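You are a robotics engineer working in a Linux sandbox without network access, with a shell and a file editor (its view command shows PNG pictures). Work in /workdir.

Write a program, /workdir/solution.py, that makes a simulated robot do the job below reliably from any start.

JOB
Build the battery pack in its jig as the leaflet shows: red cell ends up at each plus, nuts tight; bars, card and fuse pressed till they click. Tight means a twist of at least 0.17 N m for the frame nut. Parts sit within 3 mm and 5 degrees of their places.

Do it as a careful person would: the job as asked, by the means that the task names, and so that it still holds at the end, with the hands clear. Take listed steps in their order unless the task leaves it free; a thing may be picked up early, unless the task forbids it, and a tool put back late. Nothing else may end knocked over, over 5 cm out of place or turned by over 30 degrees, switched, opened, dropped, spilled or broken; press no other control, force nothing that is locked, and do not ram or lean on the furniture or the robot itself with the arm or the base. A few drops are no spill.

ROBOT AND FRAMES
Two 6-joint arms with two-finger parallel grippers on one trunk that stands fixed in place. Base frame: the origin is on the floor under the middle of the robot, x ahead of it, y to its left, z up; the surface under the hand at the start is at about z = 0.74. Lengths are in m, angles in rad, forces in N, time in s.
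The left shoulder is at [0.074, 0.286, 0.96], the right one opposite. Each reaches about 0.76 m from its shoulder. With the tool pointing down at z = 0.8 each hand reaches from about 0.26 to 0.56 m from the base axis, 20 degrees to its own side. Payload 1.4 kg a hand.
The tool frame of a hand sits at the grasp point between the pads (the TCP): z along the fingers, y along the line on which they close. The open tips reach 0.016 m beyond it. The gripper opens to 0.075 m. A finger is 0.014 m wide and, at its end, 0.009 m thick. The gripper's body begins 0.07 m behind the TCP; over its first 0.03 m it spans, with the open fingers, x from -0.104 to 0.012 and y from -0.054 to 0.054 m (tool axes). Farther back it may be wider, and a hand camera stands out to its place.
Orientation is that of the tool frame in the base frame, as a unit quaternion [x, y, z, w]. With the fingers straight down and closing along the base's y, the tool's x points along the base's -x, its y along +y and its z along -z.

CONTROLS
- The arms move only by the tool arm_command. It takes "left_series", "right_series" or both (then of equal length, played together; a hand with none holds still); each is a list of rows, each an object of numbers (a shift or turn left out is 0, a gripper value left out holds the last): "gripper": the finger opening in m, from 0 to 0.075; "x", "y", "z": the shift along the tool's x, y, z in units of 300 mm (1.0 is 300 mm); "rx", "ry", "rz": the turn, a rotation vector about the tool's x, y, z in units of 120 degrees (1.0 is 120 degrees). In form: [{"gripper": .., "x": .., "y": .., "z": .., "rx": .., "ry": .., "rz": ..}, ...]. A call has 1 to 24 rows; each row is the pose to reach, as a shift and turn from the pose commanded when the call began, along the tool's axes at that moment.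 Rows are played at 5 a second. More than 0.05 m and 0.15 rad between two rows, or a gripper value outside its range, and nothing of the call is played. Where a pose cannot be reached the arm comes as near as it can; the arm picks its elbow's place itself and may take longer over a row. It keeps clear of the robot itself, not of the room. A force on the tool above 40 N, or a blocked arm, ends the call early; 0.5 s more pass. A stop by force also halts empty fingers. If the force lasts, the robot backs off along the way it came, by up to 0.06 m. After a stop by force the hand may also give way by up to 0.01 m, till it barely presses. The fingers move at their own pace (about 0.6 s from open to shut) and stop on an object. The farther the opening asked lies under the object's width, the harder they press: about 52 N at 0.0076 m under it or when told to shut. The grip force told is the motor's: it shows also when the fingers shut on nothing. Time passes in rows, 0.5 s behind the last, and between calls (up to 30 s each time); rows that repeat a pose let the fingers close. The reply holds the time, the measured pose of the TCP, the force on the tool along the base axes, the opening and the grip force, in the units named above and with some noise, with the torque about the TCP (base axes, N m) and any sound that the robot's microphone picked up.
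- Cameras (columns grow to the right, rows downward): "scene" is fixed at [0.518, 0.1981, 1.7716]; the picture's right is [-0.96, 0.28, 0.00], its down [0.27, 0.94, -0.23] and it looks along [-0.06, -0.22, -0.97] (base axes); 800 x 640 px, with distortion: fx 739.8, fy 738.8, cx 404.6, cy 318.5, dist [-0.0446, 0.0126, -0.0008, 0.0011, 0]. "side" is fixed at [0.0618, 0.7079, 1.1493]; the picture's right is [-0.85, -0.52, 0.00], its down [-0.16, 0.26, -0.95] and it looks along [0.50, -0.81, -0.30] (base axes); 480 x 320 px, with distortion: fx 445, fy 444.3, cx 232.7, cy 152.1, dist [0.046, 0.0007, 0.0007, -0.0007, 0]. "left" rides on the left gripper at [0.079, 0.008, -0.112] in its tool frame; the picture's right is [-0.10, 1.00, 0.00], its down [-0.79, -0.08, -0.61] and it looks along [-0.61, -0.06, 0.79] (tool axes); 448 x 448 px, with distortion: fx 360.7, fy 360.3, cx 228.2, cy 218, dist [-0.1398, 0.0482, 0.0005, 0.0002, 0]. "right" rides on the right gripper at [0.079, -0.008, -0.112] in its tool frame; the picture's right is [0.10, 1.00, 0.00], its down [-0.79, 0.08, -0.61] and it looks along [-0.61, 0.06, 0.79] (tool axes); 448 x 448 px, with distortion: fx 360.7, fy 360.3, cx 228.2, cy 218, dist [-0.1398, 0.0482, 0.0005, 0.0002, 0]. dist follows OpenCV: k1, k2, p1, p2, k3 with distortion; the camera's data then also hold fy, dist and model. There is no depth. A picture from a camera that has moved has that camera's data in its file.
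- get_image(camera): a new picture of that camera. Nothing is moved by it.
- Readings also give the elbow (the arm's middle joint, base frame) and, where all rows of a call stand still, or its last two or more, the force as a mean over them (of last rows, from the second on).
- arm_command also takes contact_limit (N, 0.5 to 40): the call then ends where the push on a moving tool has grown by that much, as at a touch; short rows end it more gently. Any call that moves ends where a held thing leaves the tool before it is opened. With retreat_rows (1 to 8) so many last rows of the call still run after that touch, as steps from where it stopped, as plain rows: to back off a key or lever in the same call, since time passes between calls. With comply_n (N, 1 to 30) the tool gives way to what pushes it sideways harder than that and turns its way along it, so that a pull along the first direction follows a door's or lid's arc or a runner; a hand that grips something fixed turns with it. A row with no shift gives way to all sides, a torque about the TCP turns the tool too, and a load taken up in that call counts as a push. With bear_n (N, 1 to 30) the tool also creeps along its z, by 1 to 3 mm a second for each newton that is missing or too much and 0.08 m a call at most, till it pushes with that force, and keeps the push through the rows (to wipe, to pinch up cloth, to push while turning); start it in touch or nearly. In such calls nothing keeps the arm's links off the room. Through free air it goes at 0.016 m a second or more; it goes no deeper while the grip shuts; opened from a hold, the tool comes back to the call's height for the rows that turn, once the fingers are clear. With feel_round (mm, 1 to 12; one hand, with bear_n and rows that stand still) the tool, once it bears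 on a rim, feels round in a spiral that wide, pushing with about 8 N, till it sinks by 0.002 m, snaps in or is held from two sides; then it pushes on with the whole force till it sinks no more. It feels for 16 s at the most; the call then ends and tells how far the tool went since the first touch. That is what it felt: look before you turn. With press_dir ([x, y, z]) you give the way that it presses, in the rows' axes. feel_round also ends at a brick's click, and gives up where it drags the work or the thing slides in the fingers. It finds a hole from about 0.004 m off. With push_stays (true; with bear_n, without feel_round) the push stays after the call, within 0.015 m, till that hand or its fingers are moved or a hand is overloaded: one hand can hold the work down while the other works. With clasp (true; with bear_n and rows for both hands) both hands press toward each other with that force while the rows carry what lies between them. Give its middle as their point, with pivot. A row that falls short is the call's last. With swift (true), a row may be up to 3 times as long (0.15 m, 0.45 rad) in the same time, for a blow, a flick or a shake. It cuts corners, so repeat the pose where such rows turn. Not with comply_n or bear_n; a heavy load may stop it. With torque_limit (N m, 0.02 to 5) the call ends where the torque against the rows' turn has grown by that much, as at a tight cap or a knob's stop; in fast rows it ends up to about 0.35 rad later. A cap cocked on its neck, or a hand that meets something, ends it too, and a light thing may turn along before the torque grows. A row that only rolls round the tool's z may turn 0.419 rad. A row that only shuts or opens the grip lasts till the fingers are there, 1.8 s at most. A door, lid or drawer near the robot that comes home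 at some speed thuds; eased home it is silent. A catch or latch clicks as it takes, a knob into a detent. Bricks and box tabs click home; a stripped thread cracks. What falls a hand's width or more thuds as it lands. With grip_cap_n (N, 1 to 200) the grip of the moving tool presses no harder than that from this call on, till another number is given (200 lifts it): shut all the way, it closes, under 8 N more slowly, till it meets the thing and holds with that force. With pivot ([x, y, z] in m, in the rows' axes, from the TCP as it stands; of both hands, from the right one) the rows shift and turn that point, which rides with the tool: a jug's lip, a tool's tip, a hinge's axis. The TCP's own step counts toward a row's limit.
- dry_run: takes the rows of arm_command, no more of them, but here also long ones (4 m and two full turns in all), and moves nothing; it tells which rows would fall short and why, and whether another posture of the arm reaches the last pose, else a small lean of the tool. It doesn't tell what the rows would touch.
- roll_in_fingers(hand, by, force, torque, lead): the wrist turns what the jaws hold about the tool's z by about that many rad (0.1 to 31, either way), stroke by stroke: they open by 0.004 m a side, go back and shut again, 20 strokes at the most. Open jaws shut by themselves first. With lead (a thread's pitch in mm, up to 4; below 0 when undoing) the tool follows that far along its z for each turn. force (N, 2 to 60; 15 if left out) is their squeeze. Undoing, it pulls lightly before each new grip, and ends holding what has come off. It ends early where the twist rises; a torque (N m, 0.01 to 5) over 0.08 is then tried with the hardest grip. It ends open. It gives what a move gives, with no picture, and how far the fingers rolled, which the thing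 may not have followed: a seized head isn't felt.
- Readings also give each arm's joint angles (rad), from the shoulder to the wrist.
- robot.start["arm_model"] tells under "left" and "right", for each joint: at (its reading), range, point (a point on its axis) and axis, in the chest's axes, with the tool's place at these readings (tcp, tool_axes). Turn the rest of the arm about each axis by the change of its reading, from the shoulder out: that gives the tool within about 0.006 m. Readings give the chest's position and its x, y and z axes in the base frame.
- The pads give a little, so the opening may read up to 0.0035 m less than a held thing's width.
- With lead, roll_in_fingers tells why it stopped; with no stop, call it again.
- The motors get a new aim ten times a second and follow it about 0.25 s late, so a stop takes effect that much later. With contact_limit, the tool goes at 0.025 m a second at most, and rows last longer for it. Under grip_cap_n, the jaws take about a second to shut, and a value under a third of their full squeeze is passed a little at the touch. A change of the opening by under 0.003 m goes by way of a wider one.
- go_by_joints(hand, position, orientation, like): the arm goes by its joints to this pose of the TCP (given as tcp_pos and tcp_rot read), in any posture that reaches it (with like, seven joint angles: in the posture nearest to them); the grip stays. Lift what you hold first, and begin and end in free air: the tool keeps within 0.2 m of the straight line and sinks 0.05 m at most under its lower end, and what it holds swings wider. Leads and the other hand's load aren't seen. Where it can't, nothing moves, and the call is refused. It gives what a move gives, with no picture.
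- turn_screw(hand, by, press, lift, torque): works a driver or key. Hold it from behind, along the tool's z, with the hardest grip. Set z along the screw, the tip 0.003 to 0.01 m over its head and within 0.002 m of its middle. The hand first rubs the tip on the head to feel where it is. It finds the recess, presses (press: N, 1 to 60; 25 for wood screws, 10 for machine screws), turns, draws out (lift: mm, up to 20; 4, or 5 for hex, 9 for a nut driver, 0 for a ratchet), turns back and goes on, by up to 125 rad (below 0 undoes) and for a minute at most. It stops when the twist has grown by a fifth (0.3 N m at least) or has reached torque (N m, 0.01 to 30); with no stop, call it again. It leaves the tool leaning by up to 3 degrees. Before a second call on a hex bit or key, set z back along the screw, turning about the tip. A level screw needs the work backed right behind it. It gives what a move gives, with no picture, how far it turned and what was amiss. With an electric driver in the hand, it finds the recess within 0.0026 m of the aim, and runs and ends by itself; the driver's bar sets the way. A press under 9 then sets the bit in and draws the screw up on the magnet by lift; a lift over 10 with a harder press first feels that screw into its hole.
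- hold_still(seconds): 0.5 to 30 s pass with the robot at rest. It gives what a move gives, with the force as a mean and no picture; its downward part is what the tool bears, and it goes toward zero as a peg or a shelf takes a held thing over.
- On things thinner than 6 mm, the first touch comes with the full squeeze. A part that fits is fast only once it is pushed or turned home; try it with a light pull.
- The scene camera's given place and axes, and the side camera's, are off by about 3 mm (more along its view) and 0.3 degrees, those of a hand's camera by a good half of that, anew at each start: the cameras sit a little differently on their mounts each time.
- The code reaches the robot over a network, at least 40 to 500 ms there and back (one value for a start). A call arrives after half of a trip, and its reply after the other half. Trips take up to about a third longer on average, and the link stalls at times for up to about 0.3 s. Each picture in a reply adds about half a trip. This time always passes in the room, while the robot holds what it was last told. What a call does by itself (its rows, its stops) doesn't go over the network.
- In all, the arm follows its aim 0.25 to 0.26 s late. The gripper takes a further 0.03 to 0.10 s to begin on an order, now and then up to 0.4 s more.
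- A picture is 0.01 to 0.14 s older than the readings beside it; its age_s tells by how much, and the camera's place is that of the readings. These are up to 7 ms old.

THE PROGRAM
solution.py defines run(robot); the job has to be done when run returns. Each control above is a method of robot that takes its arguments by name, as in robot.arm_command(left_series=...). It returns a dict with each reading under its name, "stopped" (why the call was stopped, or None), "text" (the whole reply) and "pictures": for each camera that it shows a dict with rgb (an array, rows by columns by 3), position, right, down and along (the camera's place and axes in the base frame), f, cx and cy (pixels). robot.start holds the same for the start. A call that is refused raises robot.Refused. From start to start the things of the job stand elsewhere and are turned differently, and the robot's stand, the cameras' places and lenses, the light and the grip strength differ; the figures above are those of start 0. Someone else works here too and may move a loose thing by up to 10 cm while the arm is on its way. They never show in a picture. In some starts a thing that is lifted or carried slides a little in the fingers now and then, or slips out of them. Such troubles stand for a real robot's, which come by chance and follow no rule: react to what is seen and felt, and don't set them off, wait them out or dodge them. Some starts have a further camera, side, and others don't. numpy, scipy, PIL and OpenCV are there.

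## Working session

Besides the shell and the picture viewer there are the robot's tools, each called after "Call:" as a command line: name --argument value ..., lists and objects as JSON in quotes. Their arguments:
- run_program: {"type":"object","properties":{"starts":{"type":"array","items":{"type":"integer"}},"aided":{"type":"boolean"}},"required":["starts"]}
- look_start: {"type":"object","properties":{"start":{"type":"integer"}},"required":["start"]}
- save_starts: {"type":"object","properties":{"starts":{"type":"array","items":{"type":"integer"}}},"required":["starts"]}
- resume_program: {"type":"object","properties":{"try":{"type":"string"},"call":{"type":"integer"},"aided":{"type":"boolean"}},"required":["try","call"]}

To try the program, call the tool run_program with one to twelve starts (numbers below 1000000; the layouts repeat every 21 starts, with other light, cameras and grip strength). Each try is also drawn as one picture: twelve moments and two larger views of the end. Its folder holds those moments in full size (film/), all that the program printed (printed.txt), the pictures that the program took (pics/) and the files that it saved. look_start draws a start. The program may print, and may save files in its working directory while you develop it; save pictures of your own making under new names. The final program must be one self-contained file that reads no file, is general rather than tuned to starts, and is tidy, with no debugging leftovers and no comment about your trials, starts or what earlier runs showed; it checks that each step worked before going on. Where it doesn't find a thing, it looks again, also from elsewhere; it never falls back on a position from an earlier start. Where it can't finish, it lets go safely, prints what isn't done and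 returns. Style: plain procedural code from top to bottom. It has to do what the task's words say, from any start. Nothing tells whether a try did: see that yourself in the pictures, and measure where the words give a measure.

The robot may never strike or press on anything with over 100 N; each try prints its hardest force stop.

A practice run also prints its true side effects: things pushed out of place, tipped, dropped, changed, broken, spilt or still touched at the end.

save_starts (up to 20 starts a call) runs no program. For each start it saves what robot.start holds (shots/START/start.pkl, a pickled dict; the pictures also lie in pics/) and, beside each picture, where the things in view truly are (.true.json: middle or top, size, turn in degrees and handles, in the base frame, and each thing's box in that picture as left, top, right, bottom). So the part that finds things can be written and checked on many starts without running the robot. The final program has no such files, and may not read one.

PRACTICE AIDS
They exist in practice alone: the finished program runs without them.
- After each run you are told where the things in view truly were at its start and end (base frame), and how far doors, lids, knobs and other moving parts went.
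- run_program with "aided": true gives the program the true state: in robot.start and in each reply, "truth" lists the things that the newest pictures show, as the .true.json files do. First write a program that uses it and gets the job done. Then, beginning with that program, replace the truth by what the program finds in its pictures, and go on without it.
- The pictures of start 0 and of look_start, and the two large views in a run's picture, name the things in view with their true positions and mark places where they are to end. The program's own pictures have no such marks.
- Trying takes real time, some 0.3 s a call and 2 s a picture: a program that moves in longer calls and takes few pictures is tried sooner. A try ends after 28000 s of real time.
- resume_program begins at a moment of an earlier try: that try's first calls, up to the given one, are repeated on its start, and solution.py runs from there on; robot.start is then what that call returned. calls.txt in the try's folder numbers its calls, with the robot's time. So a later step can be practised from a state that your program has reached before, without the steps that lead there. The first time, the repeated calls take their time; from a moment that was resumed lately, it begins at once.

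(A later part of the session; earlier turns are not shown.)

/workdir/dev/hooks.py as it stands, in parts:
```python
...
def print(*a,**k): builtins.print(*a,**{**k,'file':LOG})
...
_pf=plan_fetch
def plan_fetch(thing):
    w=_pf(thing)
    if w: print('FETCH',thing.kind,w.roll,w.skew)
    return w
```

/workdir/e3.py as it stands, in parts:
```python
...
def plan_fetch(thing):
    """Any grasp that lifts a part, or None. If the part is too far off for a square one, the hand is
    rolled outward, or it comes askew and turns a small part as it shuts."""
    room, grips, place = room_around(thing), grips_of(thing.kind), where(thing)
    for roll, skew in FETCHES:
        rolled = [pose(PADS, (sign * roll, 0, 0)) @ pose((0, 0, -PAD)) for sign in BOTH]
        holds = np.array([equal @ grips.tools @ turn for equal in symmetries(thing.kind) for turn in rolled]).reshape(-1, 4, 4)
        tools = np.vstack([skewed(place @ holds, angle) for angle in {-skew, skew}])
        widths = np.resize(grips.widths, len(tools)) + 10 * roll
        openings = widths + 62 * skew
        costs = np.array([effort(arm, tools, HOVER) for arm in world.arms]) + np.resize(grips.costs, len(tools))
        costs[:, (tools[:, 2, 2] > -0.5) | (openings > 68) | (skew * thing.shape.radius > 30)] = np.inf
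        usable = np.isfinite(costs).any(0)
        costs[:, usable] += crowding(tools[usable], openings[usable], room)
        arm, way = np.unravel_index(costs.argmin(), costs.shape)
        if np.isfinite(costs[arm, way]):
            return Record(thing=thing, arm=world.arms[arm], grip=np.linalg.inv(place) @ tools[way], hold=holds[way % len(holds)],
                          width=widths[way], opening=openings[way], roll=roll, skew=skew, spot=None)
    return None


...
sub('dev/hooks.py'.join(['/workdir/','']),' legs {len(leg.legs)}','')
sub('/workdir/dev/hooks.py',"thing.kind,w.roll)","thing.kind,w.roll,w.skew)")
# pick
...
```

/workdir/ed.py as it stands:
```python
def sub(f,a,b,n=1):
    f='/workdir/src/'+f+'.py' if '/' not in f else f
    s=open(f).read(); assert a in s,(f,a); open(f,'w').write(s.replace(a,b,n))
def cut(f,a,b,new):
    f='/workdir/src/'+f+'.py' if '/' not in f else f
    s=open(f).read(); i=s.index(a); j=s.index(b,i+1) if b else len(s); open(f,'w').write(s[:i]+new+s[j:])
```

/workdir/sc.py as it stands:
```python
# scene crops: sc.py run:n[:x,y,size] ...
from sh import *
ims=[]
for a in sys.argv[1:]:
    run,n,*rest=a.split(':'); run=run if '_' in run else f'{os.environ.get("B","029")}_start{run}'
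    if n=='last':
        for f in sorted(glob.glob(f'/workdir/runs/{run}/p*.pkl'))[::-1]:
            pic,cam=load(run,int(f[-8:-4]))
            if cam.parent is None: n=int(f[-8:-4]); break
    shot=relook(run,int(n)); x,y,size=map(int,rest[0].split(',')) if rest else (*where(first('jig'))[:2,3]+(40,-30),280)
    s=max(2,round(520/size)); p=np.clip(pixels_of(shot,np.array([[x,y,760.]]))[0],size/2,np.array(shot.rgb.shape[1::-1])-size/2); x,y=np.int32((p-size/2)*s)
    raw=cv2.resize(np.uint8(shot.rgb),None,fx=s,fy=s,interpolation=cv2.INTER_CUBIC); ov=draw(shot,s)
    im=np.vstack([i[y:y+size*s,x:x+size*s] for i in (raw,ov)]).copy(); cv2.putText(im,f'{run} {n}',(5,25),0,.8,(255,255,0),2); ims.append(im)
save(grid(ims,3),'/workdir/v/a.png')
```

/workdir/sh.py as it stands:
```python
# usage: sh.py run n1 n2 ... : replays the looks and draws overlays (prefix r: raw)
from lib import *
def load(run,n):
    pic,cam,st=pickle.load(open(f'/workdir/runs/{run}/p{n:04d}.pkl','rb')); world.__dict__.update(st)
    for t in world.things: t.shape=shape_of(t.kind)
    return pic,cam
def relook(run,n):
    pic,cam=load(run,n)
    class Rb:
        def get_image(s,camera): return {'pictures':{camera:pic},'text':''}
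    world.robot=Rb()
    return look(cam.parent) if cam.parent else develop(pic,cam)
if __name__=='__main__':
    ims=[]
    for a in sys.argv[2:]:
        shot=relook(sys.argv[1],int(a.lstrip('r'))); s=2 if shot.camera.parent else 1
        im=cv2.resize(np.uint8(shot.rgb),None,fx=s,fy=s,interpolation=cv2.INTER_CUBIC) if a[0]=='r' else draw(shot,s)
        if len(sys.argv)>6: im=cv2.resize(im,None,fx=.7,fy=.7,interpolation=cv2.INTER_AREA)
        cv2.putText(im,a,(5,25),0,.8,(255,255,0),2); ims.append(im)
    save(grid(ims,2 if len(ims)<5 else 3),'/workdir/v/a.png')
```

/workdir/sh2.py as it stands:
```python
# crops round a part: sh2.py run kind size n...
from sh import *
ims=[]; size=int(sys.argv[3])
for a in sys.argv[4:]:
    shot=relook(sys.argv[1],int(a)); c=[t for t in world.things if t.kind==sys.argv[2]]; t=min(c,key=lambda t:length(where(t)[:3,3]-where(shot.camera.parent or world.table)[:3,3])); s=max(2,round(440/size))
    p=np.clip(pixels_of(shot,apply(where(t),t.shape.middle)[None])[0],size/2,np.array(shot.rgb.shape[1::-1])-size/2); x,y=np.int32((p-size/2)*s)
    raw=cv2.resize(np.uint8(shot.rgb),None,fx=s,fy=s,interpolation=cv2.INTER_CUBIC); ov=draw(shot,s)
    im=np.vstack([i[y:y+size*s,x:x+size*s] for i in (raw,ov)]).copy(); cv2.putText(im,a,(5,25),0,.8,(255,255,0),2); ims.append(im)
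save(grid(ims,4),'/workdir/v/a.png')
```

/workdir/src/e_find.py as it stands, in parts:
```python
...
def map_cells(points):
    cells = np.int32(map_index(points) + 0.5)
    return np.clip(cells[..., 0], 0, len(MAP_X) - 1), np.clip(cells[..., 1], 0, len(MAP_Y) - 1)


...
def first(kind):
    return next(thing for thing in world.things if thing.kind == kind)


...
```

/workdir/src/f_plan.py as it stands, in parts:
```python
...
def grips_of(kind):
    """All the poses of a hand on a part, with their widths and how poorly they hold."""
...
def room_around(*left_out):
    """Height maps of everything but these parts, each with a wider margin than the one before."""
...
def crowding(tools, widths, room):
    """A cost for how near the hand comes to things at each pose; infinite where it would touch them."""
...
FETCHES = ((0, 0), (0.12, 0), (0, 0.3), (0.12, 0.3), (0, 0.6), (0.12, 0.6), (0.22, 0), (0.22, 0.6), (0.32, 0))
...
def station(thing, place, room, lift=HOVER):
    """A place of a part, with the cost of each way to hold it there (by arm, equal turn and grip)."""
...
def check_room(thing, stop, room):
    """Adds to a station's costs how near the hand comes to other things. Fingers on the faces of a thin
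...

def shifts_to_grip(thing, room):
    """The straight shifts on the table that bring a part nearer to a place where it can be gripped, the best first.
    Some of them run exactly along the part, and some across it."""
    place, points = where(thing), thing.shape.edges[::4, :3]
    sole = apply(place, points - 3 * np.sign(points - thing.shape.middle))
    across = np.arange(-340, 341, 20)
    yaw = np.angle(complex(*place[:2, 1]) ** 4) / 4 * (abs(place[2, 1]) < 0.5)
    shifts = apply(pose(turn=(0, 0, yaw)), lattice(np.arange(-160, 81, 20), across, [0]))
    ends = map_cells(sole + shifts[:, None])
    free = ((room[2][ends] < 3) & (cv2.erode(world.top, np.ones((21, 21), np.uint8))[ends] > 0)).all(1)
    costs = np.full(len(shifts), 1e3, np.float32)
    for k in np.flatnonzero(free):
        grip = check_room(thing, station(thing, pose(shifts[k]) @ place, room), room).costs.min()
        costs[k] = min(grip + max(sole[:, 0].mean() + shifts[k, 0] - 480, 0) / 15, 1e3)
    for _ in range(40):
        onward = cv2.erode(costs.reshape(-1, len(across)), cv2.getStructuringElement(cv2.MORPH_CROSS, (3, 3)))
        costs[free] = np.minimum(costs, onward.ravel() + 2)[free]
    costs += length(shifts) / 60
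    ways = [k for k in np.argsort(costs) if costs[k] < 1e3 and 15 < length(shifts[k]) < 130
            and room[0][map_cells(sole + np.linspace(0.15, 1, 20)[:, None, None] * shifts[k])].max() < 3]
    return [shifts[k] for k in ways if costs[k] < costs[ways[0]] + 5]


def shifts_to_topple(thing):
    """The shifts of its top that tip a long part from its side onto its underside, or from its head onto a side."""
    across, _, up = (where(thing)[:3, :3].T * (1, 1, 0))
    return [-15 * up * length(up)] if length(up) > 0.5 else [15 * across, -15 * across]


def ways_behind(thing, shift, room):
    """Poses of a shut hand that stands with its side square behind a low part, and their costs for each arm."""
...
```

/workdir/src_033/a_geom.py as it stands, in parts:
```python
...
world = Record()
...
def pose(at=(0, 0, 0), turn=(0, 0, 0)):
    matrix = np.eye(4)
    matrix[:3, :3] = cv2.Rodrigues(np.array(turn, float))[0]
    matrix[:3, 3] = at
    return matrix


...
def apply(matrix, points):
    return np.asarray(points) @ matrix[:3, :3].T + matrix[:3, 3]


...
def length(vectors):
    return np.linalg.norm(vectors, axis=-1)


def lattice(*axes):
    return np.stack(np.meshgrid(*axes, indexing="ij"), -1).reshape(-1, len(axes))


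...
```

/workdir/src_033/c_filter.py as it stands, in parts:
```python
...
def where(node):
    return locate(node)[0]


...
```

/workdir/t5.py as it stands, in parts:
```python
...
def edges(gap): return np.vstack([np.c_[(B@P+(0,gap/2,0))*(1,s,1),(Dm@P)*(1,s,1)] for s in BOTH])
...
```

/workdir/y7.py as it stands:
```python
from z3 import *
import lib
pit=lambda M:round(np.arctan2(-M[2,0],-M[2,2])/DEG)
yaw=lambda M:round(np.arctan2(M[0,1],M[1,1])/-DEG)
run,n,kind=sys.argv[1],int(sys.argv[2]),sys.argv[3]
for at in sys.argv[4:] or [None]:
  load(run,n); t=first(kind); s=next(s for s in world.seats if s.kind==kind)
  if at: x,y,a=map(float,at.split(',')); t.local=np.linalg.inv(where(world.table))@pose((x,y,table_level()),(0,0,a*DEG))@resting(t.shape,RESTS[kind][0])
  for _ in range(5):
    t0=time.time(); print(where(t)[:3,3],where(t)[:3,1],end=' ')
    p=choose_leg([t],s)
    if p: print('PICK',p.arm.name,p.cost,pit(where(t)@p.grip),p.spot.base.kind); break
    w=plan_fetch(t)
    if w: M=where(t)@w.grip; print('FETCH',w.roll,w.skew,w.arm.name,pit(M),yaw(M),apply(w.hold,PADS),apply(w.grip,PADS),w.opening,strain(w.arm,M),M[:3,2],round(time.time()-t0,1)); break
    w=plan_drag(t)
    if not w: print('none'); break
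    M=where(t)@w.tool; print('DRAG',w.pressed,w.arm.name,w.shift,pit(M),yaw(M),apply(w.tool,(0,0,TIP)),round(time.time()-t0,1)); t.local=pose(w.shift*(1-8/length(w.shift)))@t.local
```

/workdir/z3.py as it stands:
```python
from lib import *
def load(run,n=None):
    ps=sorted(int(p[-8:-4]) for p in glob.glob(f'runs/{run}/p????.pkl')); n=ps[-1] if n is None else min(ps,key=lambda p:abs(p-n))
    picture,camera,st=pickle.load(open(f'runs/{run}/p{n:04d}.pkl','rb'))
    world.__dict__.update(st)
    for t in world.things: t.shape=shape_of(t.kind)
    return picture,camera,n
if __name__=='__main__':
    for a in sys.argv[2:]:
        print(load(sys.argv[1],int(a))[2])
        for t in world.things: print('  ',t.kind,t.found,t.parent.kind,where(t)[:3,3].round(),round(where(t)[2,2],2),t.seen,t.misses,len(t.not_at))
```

```bash
cd /workdir && cat > e4.py <<'E'
from ed import *
sub('f_plan','''def plan_fetch(thing):
    """Any grasp that lifts a part, or None. If''','''def plan_fetch(thing, shift=(0, 0, 0), fetches=FETCHES):
    """Any grasp that lifts a part, or None. If''')
sub('f_plan','''grips_of(thing.kind), where(thing)
    for roll, skew in FETCHES:''','''grips_of(thing.kind), pose(shift) @ where(thing)
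    for roll, skew in fetches:''')
cut('f_plan','def shifts_to_grip','def shifts_to_topple','''def shifts_to_grip(thing, room):
    """The straight shifts on the table that bring a part nearer to a place where it can be gripped, the best first.
    Those that run exactly along or across it are the surest."""
    place, points = where(thing), thing.shape.edges[::4, :3]
    sole = apply(place, points - 3 * np.sign(points - thing.shape.middle))
    across = np.arange(-340, 341, 20)
    grid = lattice(np.arange(-160, 81, 20), across, [0])
    shifts = apply(pose(turn=(0, 0, np.angle(complex(*place[:2, 1]) ** 4) / 4)), grid)
    square, short = (grid[:, :2] == 0).any(1), (length(grid) > 15) & (length(grid) < 130)
    ends = map_cells(sole + shifts[:, None])
    free = ((room[2][ends] < 3) & (cv2.erode(world.top, np.ones((21, 21), np.uint8))[ends] > 0)).all(1)
    costs = np.full(len(shifts), 1e3, np.float32)
    for k in np.flatnonzero(free):
        grip = check_room(thing, station(thing, pose(shifts[k]) @ place, room), room).costs.min()
        if np.isinf(grip) and square[k] and short[k] and plan_fetch(thing, shifts[k], FETCHES[1:2]):
            grip = 10
        costs[k] = min(grip + max(sole[:, 0].mean() + shifts[k, 0] - 480, 0) / 15, 1e3)
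    for _ in range(40):
        onward = cv2.erode(costs.reshape(-1, len(across)), cv2.getStructuringElement(cv2.MORPH_CROSS, (3, 3)))
        costs[free] = np.minimum(costs, onward.ravel() + 2)[free]
    costs += length(shifts) / 60 + 4 * ~square
    ways = [k for k in np.argsort(costs) if costs[k] < 1e3 and short[k]
            and room[0][map_cells(sole + np.linspace(0.15, 1, 20)[:, None, None] * shifts[k])].max() < 3]
    return [shifts[k] for k in ways if costs[k] < costs[ways[0]] + 6]


''')
sub('/workdir/dev/hooks.py','''def plan_fetch(thing):
    w=_pf(thing)
    if w:''','''def plan_fetch(thing,*a):
    w=_pf(thing,*a)
    if w and not a:''')
E
python e4.py; export OMP_NUM_THREADS=1; (python y7.py 033_start311 604 'yellow bar'; python y7.py 033_start309 320 frame; python y7.py 032_start300 225 frame ) & (python y7.py 032_start294 335 frame;  python y7.py 033_start314 640 fuse) > o2.txt; wait; cat o2.txt; grep -n -B1 -A1 "DRAG" runs/033_start309/log.txt runs/032_start300/log.txt runs/032_start294/log.txt runs/033_start314/log.txt | cut -c1-110 | head -40
```

```text
[ 569.53 -249.47  738.68] [-0.01  1.   -0.  ] DRAG True right [28.    0.15  0.  ] 20 10 [ 6.48  1.11 18.8 ] 6.0
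[ 589.53 -249.37  738.68] [-0.01  1.   -0.  ] FETCH 0.12 0 right 20 88 [ 0.  0. 15.] [ 0. -0. 15.] 17.2 1.5814661346297518 [ 0.12  0.34 -0.93] 1.9
[622.65 173.98 735.64] [ 0.03  1.   -0.  ] DRAG True left [-127.94    3.88    0.  ] 30 -30 [ 5.35 -2.87 15.87] 3.5
[502.71 177.61 735.64] [ 0.03  1.   -0.  ] PICK left 3.2232769 35 holder
[605.96  19.9  742.56] [-0.01  1.    0.  ] DRAG False right [-0.19 28.    0.  ] 30 0 [  -0.17 -136.9     6.6 ] 3.6
[605.83  39.9  742.56] [-0.01  1.    0.  ] DRAG True left [-128.     -0.86    0.  ] 40 -50 [ 3.43 -4.13 16.91] 2.5
[485.83  39.1  742.56] [-0.01  1.    0.  ] PICK right 2.0548391 35 holder
[639.95 100.97 740.54] [-0.02  1.    0.  ] DRAG True left [-127.98   -1.98    0.  ] 40 -20 [ 5.02 -1.91 16.86] 3.4
[519.96  99.12 740.54] [-0.02  1.    0.  ] PICK left 2.1186147 35 holder
[617.33 -28.94 741.26] [0.97 0.25 0.  ] DRAG False right [-21.93  85.22   0.  ] 40 14 [  3.12   0.38 -15.  ] 6.9
[597.4   48.54 741.26] [0.97 0.25 0.  ] PICK left 19.047289 35 node
runs/033_start309/log.txt-379-SEAT minu 64 real 946
runs/033_start309/log.txt:380:DRAG True frame left [622.7 174.0 735.6] shift [-128.0 0.0 0.0] z [ 0.38 -0.32 -
runs/033_start309/log.txt-381-  317 t497 arm_ r n23 d[-250.2 -441.9 144.4] got[-247.5 -441.9 146.5] F[0.3 -0.4
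--
runs/032_start300/log.txt-271-SEAT minu 33 real 715
runs/032_start300/log.txt:272:DRAG True frame left [606.0 19.9 742.6] shift [-106.9 64.1 0.0] z [ 0.32 -0.56 -
runs/032_start300/log.txt-273-  228 t397 arm_ r n22 d[-174.7 -374.9 135.2] got[-173.8 -374.2 134.6] F[1.2 -2.2
--
runs/032_start294/log.txt-398-SEAT minu 52 real 902
runs/032_start294/log.txt:399:DRAG True frame left [639.9 101.0 740.5] shift [-128.0 0.0 0.0] z [ 0.6  -0.22 -
runs/032_start294/log.txt-400-  332 t540 arm_ r n22 d[-241.8 -347.0 136.0] got[-239.5 -345.5 135.7] F[1.1 -0.1
--
runs/032_start294/log.txt-417-   search frame 1.05 True [(np.float64(1.42), '[626.2 95.7 755.6]', np.float64(0
runs/032_start294/log.txt:418:DRAG True frame left [628.5 95.6 755.6] shift [23.0 -0.4 0.0] z [ 0.6  -0.22 -0.
runs/032_start294/log.txt-419-  350 t584 arm_ l n4 d[73.8 4.6 53.7] got[74.9 4.1 56.3] F[-6.2 1.7 -0.4] gap0.0
--
runs/032_start294/log.txt-433-   search frame 1.05 True [(np.float64(1.14), '[630.0 104.0 740.5]', np.float64(
runs/032_start294/log.txt:434:DRAG True frame left [627.1 101.2 740.5] shift [-128.0 0.0 0.0] z [ 0.47 -0.17 -
runs/032_start294/log.txt-435-  365 t616 arm_ l n4 d[-26.2 0.6 26.2] got[-24.0 1.4 31.4] F[-5.3 2.3 -0.2] gap0
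--
runs/033_start314/log.txt-756-SEAT card 83 real 2382
runs/033_start314/log.txt:757:DRAG True fuse left [617.5 -28.8 741.2] shift [-106.9 64.1 0.0] z [ 0.32 -0.56 -
runs/033_start314/log.txt-758-  637 t1377 arm_ l n12 d[260.1 23.5 -10.8] got[260.7 22.4 -5.5] F[2.0 -0.7 1.0] 
--
runs/033_start314/log.txt-774-   search fuse 1.25 True [(np.float64(1.32), '[612.3 -22.7 741.3]', np.float64(0
runs/033_start314/log.txt:775:DRAG True fuse left [612.9 -23.6 741.3] shift [-106.9 64.1 0.0] z [ 0.32 -0.56 -
runs/033_start314/log.txt-776-  655 t1429 arm_ l n24 d[412.7 -562.5 -168.2] got[414.0 -559.4 -170.6] F[-0.1 -0
--
runs/033_start314/log.txt-791-   search fuse 1.25 True [(np.float64(1.35), '[604.3 -24.7 741.3]', np.float64(0
runs/033_start314/log.txt:792:DRAG True fuse left [603.8 -25.4 741.3] shift [-106.2 85.0 0.0] z [ 0.32 -0.38 -
runs/033_start314/log.txt-793-  672 t1476 arm_ l n23 d[407.4 -567.3 -171.4] got[407.3 -562.7 -174.2] F[4.0 -1.
```

```bash
cd /workdir && cat > e5.py <<'E'
from ed import *
sub('f_plan','''    costs += length(shifts) / 60 + 4 * ~square
    ways = [k for k in np.argsort(costs) if costs[k] < 1e3 and short[k]
''','''    nearer = costs < costs[length(grid).argmin()]
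    costs += length(shifts) / 60 + 4 * ~square
    ways = [k for k in np.argsort(costs) if nearer[k] and short[k]
''')
E
python e5.py; cat > y8.py <<'E'
from z3 import *
load('033_start311',604); t=first('yellow bar'); room=room_around(t)
print(shifts_to_grip(t,room))
for d in -40,-60,-80,-100,-120:
    s=pose(turn=(0,0,0.0073))[:3,:3]@(0,d,0); w=plan_fetch(t,s,FETCHES[1:2]); tools,c=ways_behind(t,s,room)
    pl=where(t); pts=t.shape.edges[::4,:3]; sole=apply(pl,pts-3*np.sign(pts-t.shape.middle))
    print(d,bool(w),room[2][map_cells(sole+s)].max(),room[1][map_cells(sole+s)].max(),c.min(),crowding(tools,np.zeros(len(tools)),room).min(), cv2.erode(world.top, np.ones((21, 21), np.uint8))[map_cells(sole+s)].min())
E
OMP_NUM_THREADS=1 python y8.py
```

```text
Traceback (most recent call last):
  File "/workdir/y8.py", line 3, in <module>
    print(shifts_to_grip(t,room))
          ~~~~~~~~~~~~~~^^^^^^^^
  File "f_plan.py", line 362, in shifts_to_grip
  File "f_plan.py", line 143, in station
AttributeError: 'types.SimpleNamespace' object has no attribute 'grips'
```

```bash
cd /workdir && sed -i "s/room=room_around(t)$/room=room_around(t); t.grips=grips_of(t.kind)/" y8.py && OMP_NUM_THREADS=1 python y8.py
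```

```text
[array([20.  ,  0.11,  0.  ]), array([40.  ,  0.21,  0.  ]), array([60.  ,  0.32,  0.  ])]
-40 True 18.396372 17.696371 6.778367748164022 0.7 1
-60 True 18.396372 17.696371 6.778367748164022 0.7 1
-80 True 71.5 0.8 6.778367748164022 0.7 1
-100 True 71.5 70.8 6.778367748164022 0.7 1
-120 True 71.5 70.8 6.778367748164022 0.7 1
```

```bash
cd /workdir && cat > e6.py <<'E'
from ed import *
cut('f_plan','    square, short = (grid','def shifts_to_topple','''    square = (grid[:, :2] == 0).any(1)
    ends = map_cells(sole + shifts[:, None])
    on_table = (cv2.erode(world.top, np.ones((21, 21), np.uint8))[ends] > 0).all(1)
    free = on_table & (room[2][ends] < 3).all(1)
    direct = on_table & [15 < length(shift) < 130 and room[0][map_cells(sole + np.linspace(0.15, 1, 20)[:, None, None] * shift)].max() < 3
                         for shift in shifts]
    costs = np.full(len(shifts), 1e3, np.float32)
    for k, shift in enumerate(shifts):
        grip = check_room(thing, station(thing, pose(shift) @ place, room), room).costs.min() if free[k] else np.inf
        if np.isinf(grip) and square[k] and direct[k] and plan_fetch(thing, shift, FETCHES[1:2]):
            grip = 10
        costs[k] = min(grip + max(sole[:, 0].mean() + shift[0] - 480, 0) / 15, 1e3)
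    for _ in range(40):
        onward = cv2.erode(costs.reshape(-1, len(across)), cv2.getStructuringElement(cv2.MORPH_CROSS, (3, 3)))
        costs[free] = np.minimum(costs, onward.ravel() + 2)[free]
    ways = np.flatnonzero(direct & (costs < costs[length(grid).argmin()]))
    costs += np.abs(length(shifts) - 60) / 60 + 4 * ~square
    return [shifts[k] for k in sorted(ways, key=costs.item) if costs[k] < costs[ways].min() + 6]


''')
E
python e6.py; export OMP_NUM_THREADS=1; (python y7.py 033_start311 604 'yellow bar'; python y7.py 033_start309 320 frame; python y7.py 032_start300 225 frame ) & (python y7.py 032_start294 335 frame;  python y7.py 033_start314 640 fuse;  B=033 python sc.py 311:604:570,-330,260) > o2.txt; wait; cat o2.txt
```

```text
[ 569.53 -249.47  738.68] [-0.01  1.   -0.  ] DRAG False right [  0.36 -68.     0.  ] 20 0 [10.03 57.25  5.39] 8.6
[ 569.85 -309.47  738.68] [-0.01  1.   -0.  ] FETCH 0.12 0 right 20 -87 [ 0.  0. 15.] [-0.  0. 15.] 17.2 0.6531075398204753 [ 0.12 -0.34 -0.93] 2.1
[622.65 173.98 735.64] [ 0.03  1.   -0.  ] DRAG True left [-127.94    3.88    0.  ] 30 -30 [ 5.35 -2.87 15.87] 4.3
[502.71 177.61 735.64] [ 0.03  1.   -0.  ] PICK left 3.2232769 35 holder
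[605.96  19.9  742.56] [-0.01  1.    0.  ] DRAG False right [-0.45 68.    0.  ] 40 0 [  -1.09 -136.9     7.6 ] 5.0
[605.56  79.9  742.56] [-0.01  1.    0.  ] DRAG True left [-128.     -0.86    0.  ] 40 -70 [ 1.81 -5.05 16.91] 3.3
[485.56  79.09 742.56] [-0.01  1.    0.  ] PICK left 2.0385375 30 holder
[639.95 100.97 740.54] [-0.02  1.    0.  ] DRAG True left [-127.98   -1.98    0.  ] 40 -20 [ 5.02 -1.91 16.86] 3.9
[519.96  99.12 740.54] [-0.02  1.    0.  ] PICK left 2.1186147 35 holder
[617.33 -28.94 741.26] [0.97 0.25 0.  ] DRAG False right [-21.93  85.22   0.  ] 40 14 [  3.12   0.38 -15.  ] 10.0
[597.4   48.54 741.26] [0.97 0.25 0.  ] PICK left 19.047289 35 node
```

View /workdir/v/a.png

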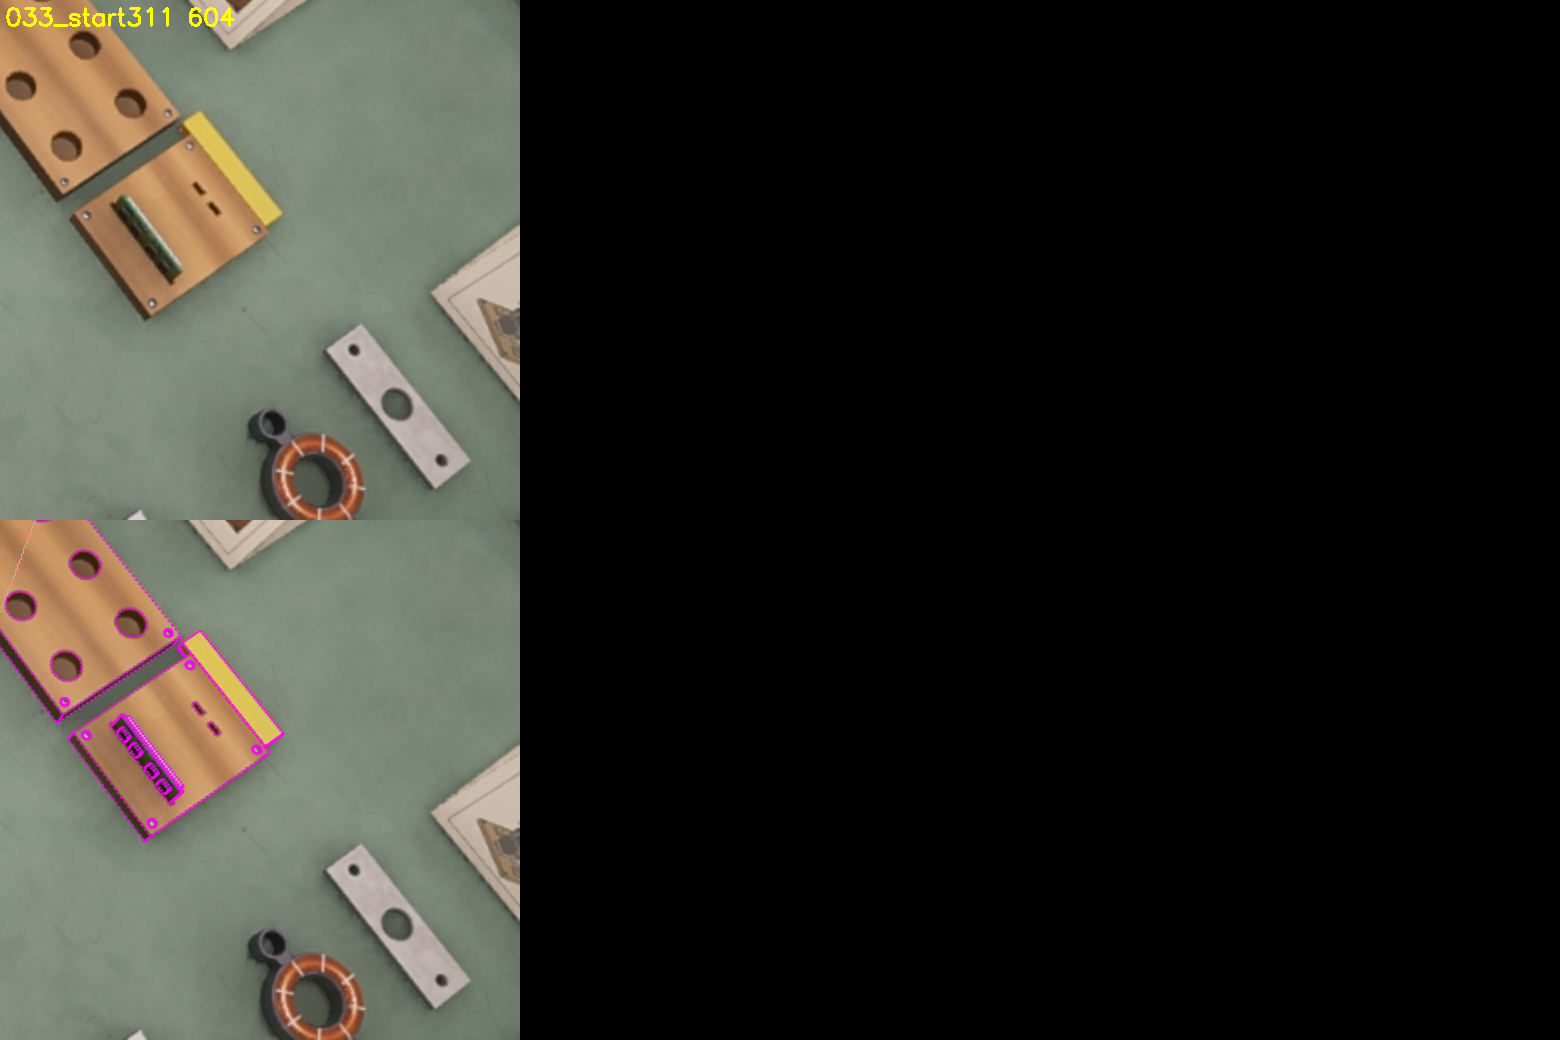

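```bash
cd /workdir && grep -E "look [lr] |search fuse|PICK|THUMB|TROUBLE" runs/033_start310/log.txt | awk '/PICK w28 to holder.*fuse/{f=1} f' | sed 's/np.float64//g' | cut -c1-200 | head -40; OMP_NUM_THREADS=1 python sh2.py 033_start310 fuse 200 781 789 794 798 803 809 814 823
```

```text
PICK w28 to holder lean 0.00 fuse right at[330.8 270.5 745.7] cost 11.4 legs 1 pitch 55/-35 pad[7.6 0.0 26.0]
  768 look r hand [-1.2 -0.6 -0.8 0.0 -0.2 0.3] fuse 0.94/0.93[0.1 0.5 -0.6 0.2 -0.0 0.0]
  770 look r hand [-0.4 1.1 0.0 -0.1 -0.2 -0.1] 
  778 look r hand [0.2 -1.1 -0.6 0.1 -0.2 0.1] holder 0.80/0.82[-1.1 0.5 -0.1 -0.0 0.1 0.0] card 0.77/0.65[-0.7 -0.5 0.0 0.0 0.2 0.1] fuse 0.92/0.68[-0.3 -0.0 -0.8 0.0 -1.8 0.1]
  781 look r hand [1.0 -0.9 0.6 -0.1 0.1 0.0] fuse 0.96/0.70[0.7 -0.0 -0.8 0.0 -1.6 0.0]
  789 look r hand [-1.4 -2.2 -1.0 0.2 -0.0 -0.3] fuse 0.79/0.69[-1.7 -0.0 -1.0 0.0 2.6 0.0]
  795 look r hand [0.6 -0.1 0.6 -0.0 -0.1 -0.3] 
   search fuse 0.8 None [((0.8), '[347.1 128.8 768.6]', (1.0))]
PICK w28 to holder lean 0.00 fuse right at[352.7 128.7 766.4] cost 7.2 legs 1 pitch 65/55 pad[3.0 -0.0 26.0]
  800 look r hand [-0.7 0.0 0.1 -0.0 -0.2 0.0] card 0.76/0.76[-0.1 0.6 0.6 0.0 0.0 0.0] plus cell 1.00/0.69[-0.4 0.2 -0.1 0.0 0.0 -0.0] fuse!! 0.35/0.10
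TROUBLE the fuse is not where it was
   search fuse 1.25 None [((1.05), '[346.2 113.1 830.2]', (-0.6)), ((0.72), '[329.6 186.7 763.8]', (0.0))]
   search fuse 1 True [((1.05), '[346.2 113.1 830.2]', (-0.6)), ((0.72), '[329.6 186.7 763.8]', (0.0))]
PICK w28 to node lean 0.00 fuse right at[347.8 113.6 830.6] cost 21.0 legs 2 pitch 29/-10 pad[-5.2 0.0 22.0]
  807 look r hand [-0.3 0.5 -0.2 -0.1 0.0 0.0] fuse!! 0.49/0.08
   search fuse 1.05 True [((1.27), '[300.3 99.5 758.3]', (0.6)), ((1.09), '[347.3 128.4 763.6]', (1.0))]
TROUBLE the fuse is not where it was
PICK w28 to holder lean 0.17 fuse right at[297.0 98.9 755.9] cost 21.4 legs 1 pitch 19/70 pad[-7.6 0.0 26.0]
  810 look r hand [0.4 0.7 -0.2 -0.1 -0.1 -0.0] fuse 0.42/0.72[-0.1 -2.5 -0.7 0.2 0.6 -0.5]
   search fuse 1.05 True [((1.11), '[347.3 128.2 761.7]', (1.0)), ((1.09), '[347.3 128.2 763.7]', (1.0))]
TROUBLE the fuse is not where it was
THUMB fuse left z [-0. -0. -1.] x [-0.  1. -0.]
  815 look l hand [-1.0 0.4 -0.5 -0.0 0.0 -0.1] 
  817 look l hand [-1.3 -0.2 0.2 0.1 -0.1 0.0] 
  826 look l hand [-1.3 0.0 0.2 0.1 0.0 0.1] fuse 0.53/0.61[2.2 0.8 -0.5 -1.4 2.3 -0.2]
   search fuse 0.8 True [((0.95), '[347.6 128.5 763.5]', (1.0)), ((0.93), '[349.1 129.6 756.0]', (1.0))]
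TROUBLE the fuse is not fast in its place
PICK w28 to holder lean 0.00 fuse right at[350.0 121.3 764.0] cost 8.4 legs 1 pitch 55/55 pad[-5.2 0.0 26.0]
  832 look r hand [-0.4 0.1 0.8 -0.0 -0.2 0.2] fuse!! 0.21/0.78
TROUBLE the fuse is not where it was
   search fuse 1.25 None [((1.0), '[348.0 108.4 837.8]', (-0.5)), ((0.79), '[329.6 186.7 763.7]', (0.0))]
   search fuse 1 None [((1.0), '[348.0 108.4 837.8]', (-0.5)), ((0.79), '[329.6 186.7 763.7]', (0.0))]
  839 look l hand [-1.2 -1.0 -0.0 0.2 -0.3 -0.2] 
   search fuse 1.05 True [((1.2), '[347.3 128.4 761.6]', (1.0)), ((1.16), '[347.4 128.4 763.6]', (1.0))]
THUMB fuse left z [ 0. -0. -1.] x [-0.  1. -0.]
  844 look l hand [-0.4 5.2 -0.9 -0.6 -0.1 -0.2] fuse 0.64/0.96[-12.3 6.1 0.3 0.0 -0.1 -1.1]
TROUBLE the fuse is not where it was
PICK w28 to holder lean 0.00 fuse right at[332.8 133.2 758.1] cost 12.9 legs 1 pitch -36/-35 pad[-7.6 0.0 26.0]
  851 look r hand [1.5 -0.7 -0.5 0.1 -0.5 -0.2] fuse 0.59/0.94[-7.0 0.1 0.4 -0.0 -0.1 1.5]
  854 look r hand [-0.2 -1.7 -0.4 0.1 -0.2 -0.3] fuse 0.56/0.95[-0.7 1.0 0.1 -0.0 -0.8 -0.2]Traceback (most recent call last):
  File "/workdir/sh2.py", line 5, in <module>
    shot=relook(sys.argv[1],int(a)); c=[t for t in world.things if t.kind==sys.argv[2]]; t=min(c,key=lambda t:length(where(t)[:3,3]-where(shot.camera.parent or world.table)[:3,3])); s=max(2,round(440/size))
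  File "/workdir/sh.py", line 8, in relook
    pic,cam=load(run,n)
            ~~~~^^^^^^^
  File "/workdir/sh.py", line 4, in load
    pic,cam,st=pickle.load(open(f'/workdir/runs/{run}/p{n:04d}.pkl','rb')); world.__dict__.update(st)
                           ~~~~^^^^^^^^^^^^^^^^^^^^^^^^^^^^^^^^^^^^^^^^^^
FileNotFoundError: [Errno 2] No such file or directory: '/workdir/runs/033_start310/p0794.pkl'
```

```bash
cd /workdir && OMP_NUM_THREADS=1 python sh2.py 033_start310 fuse 200 781 789 795 800 810 815 826 844
```

```text
(no output)
```

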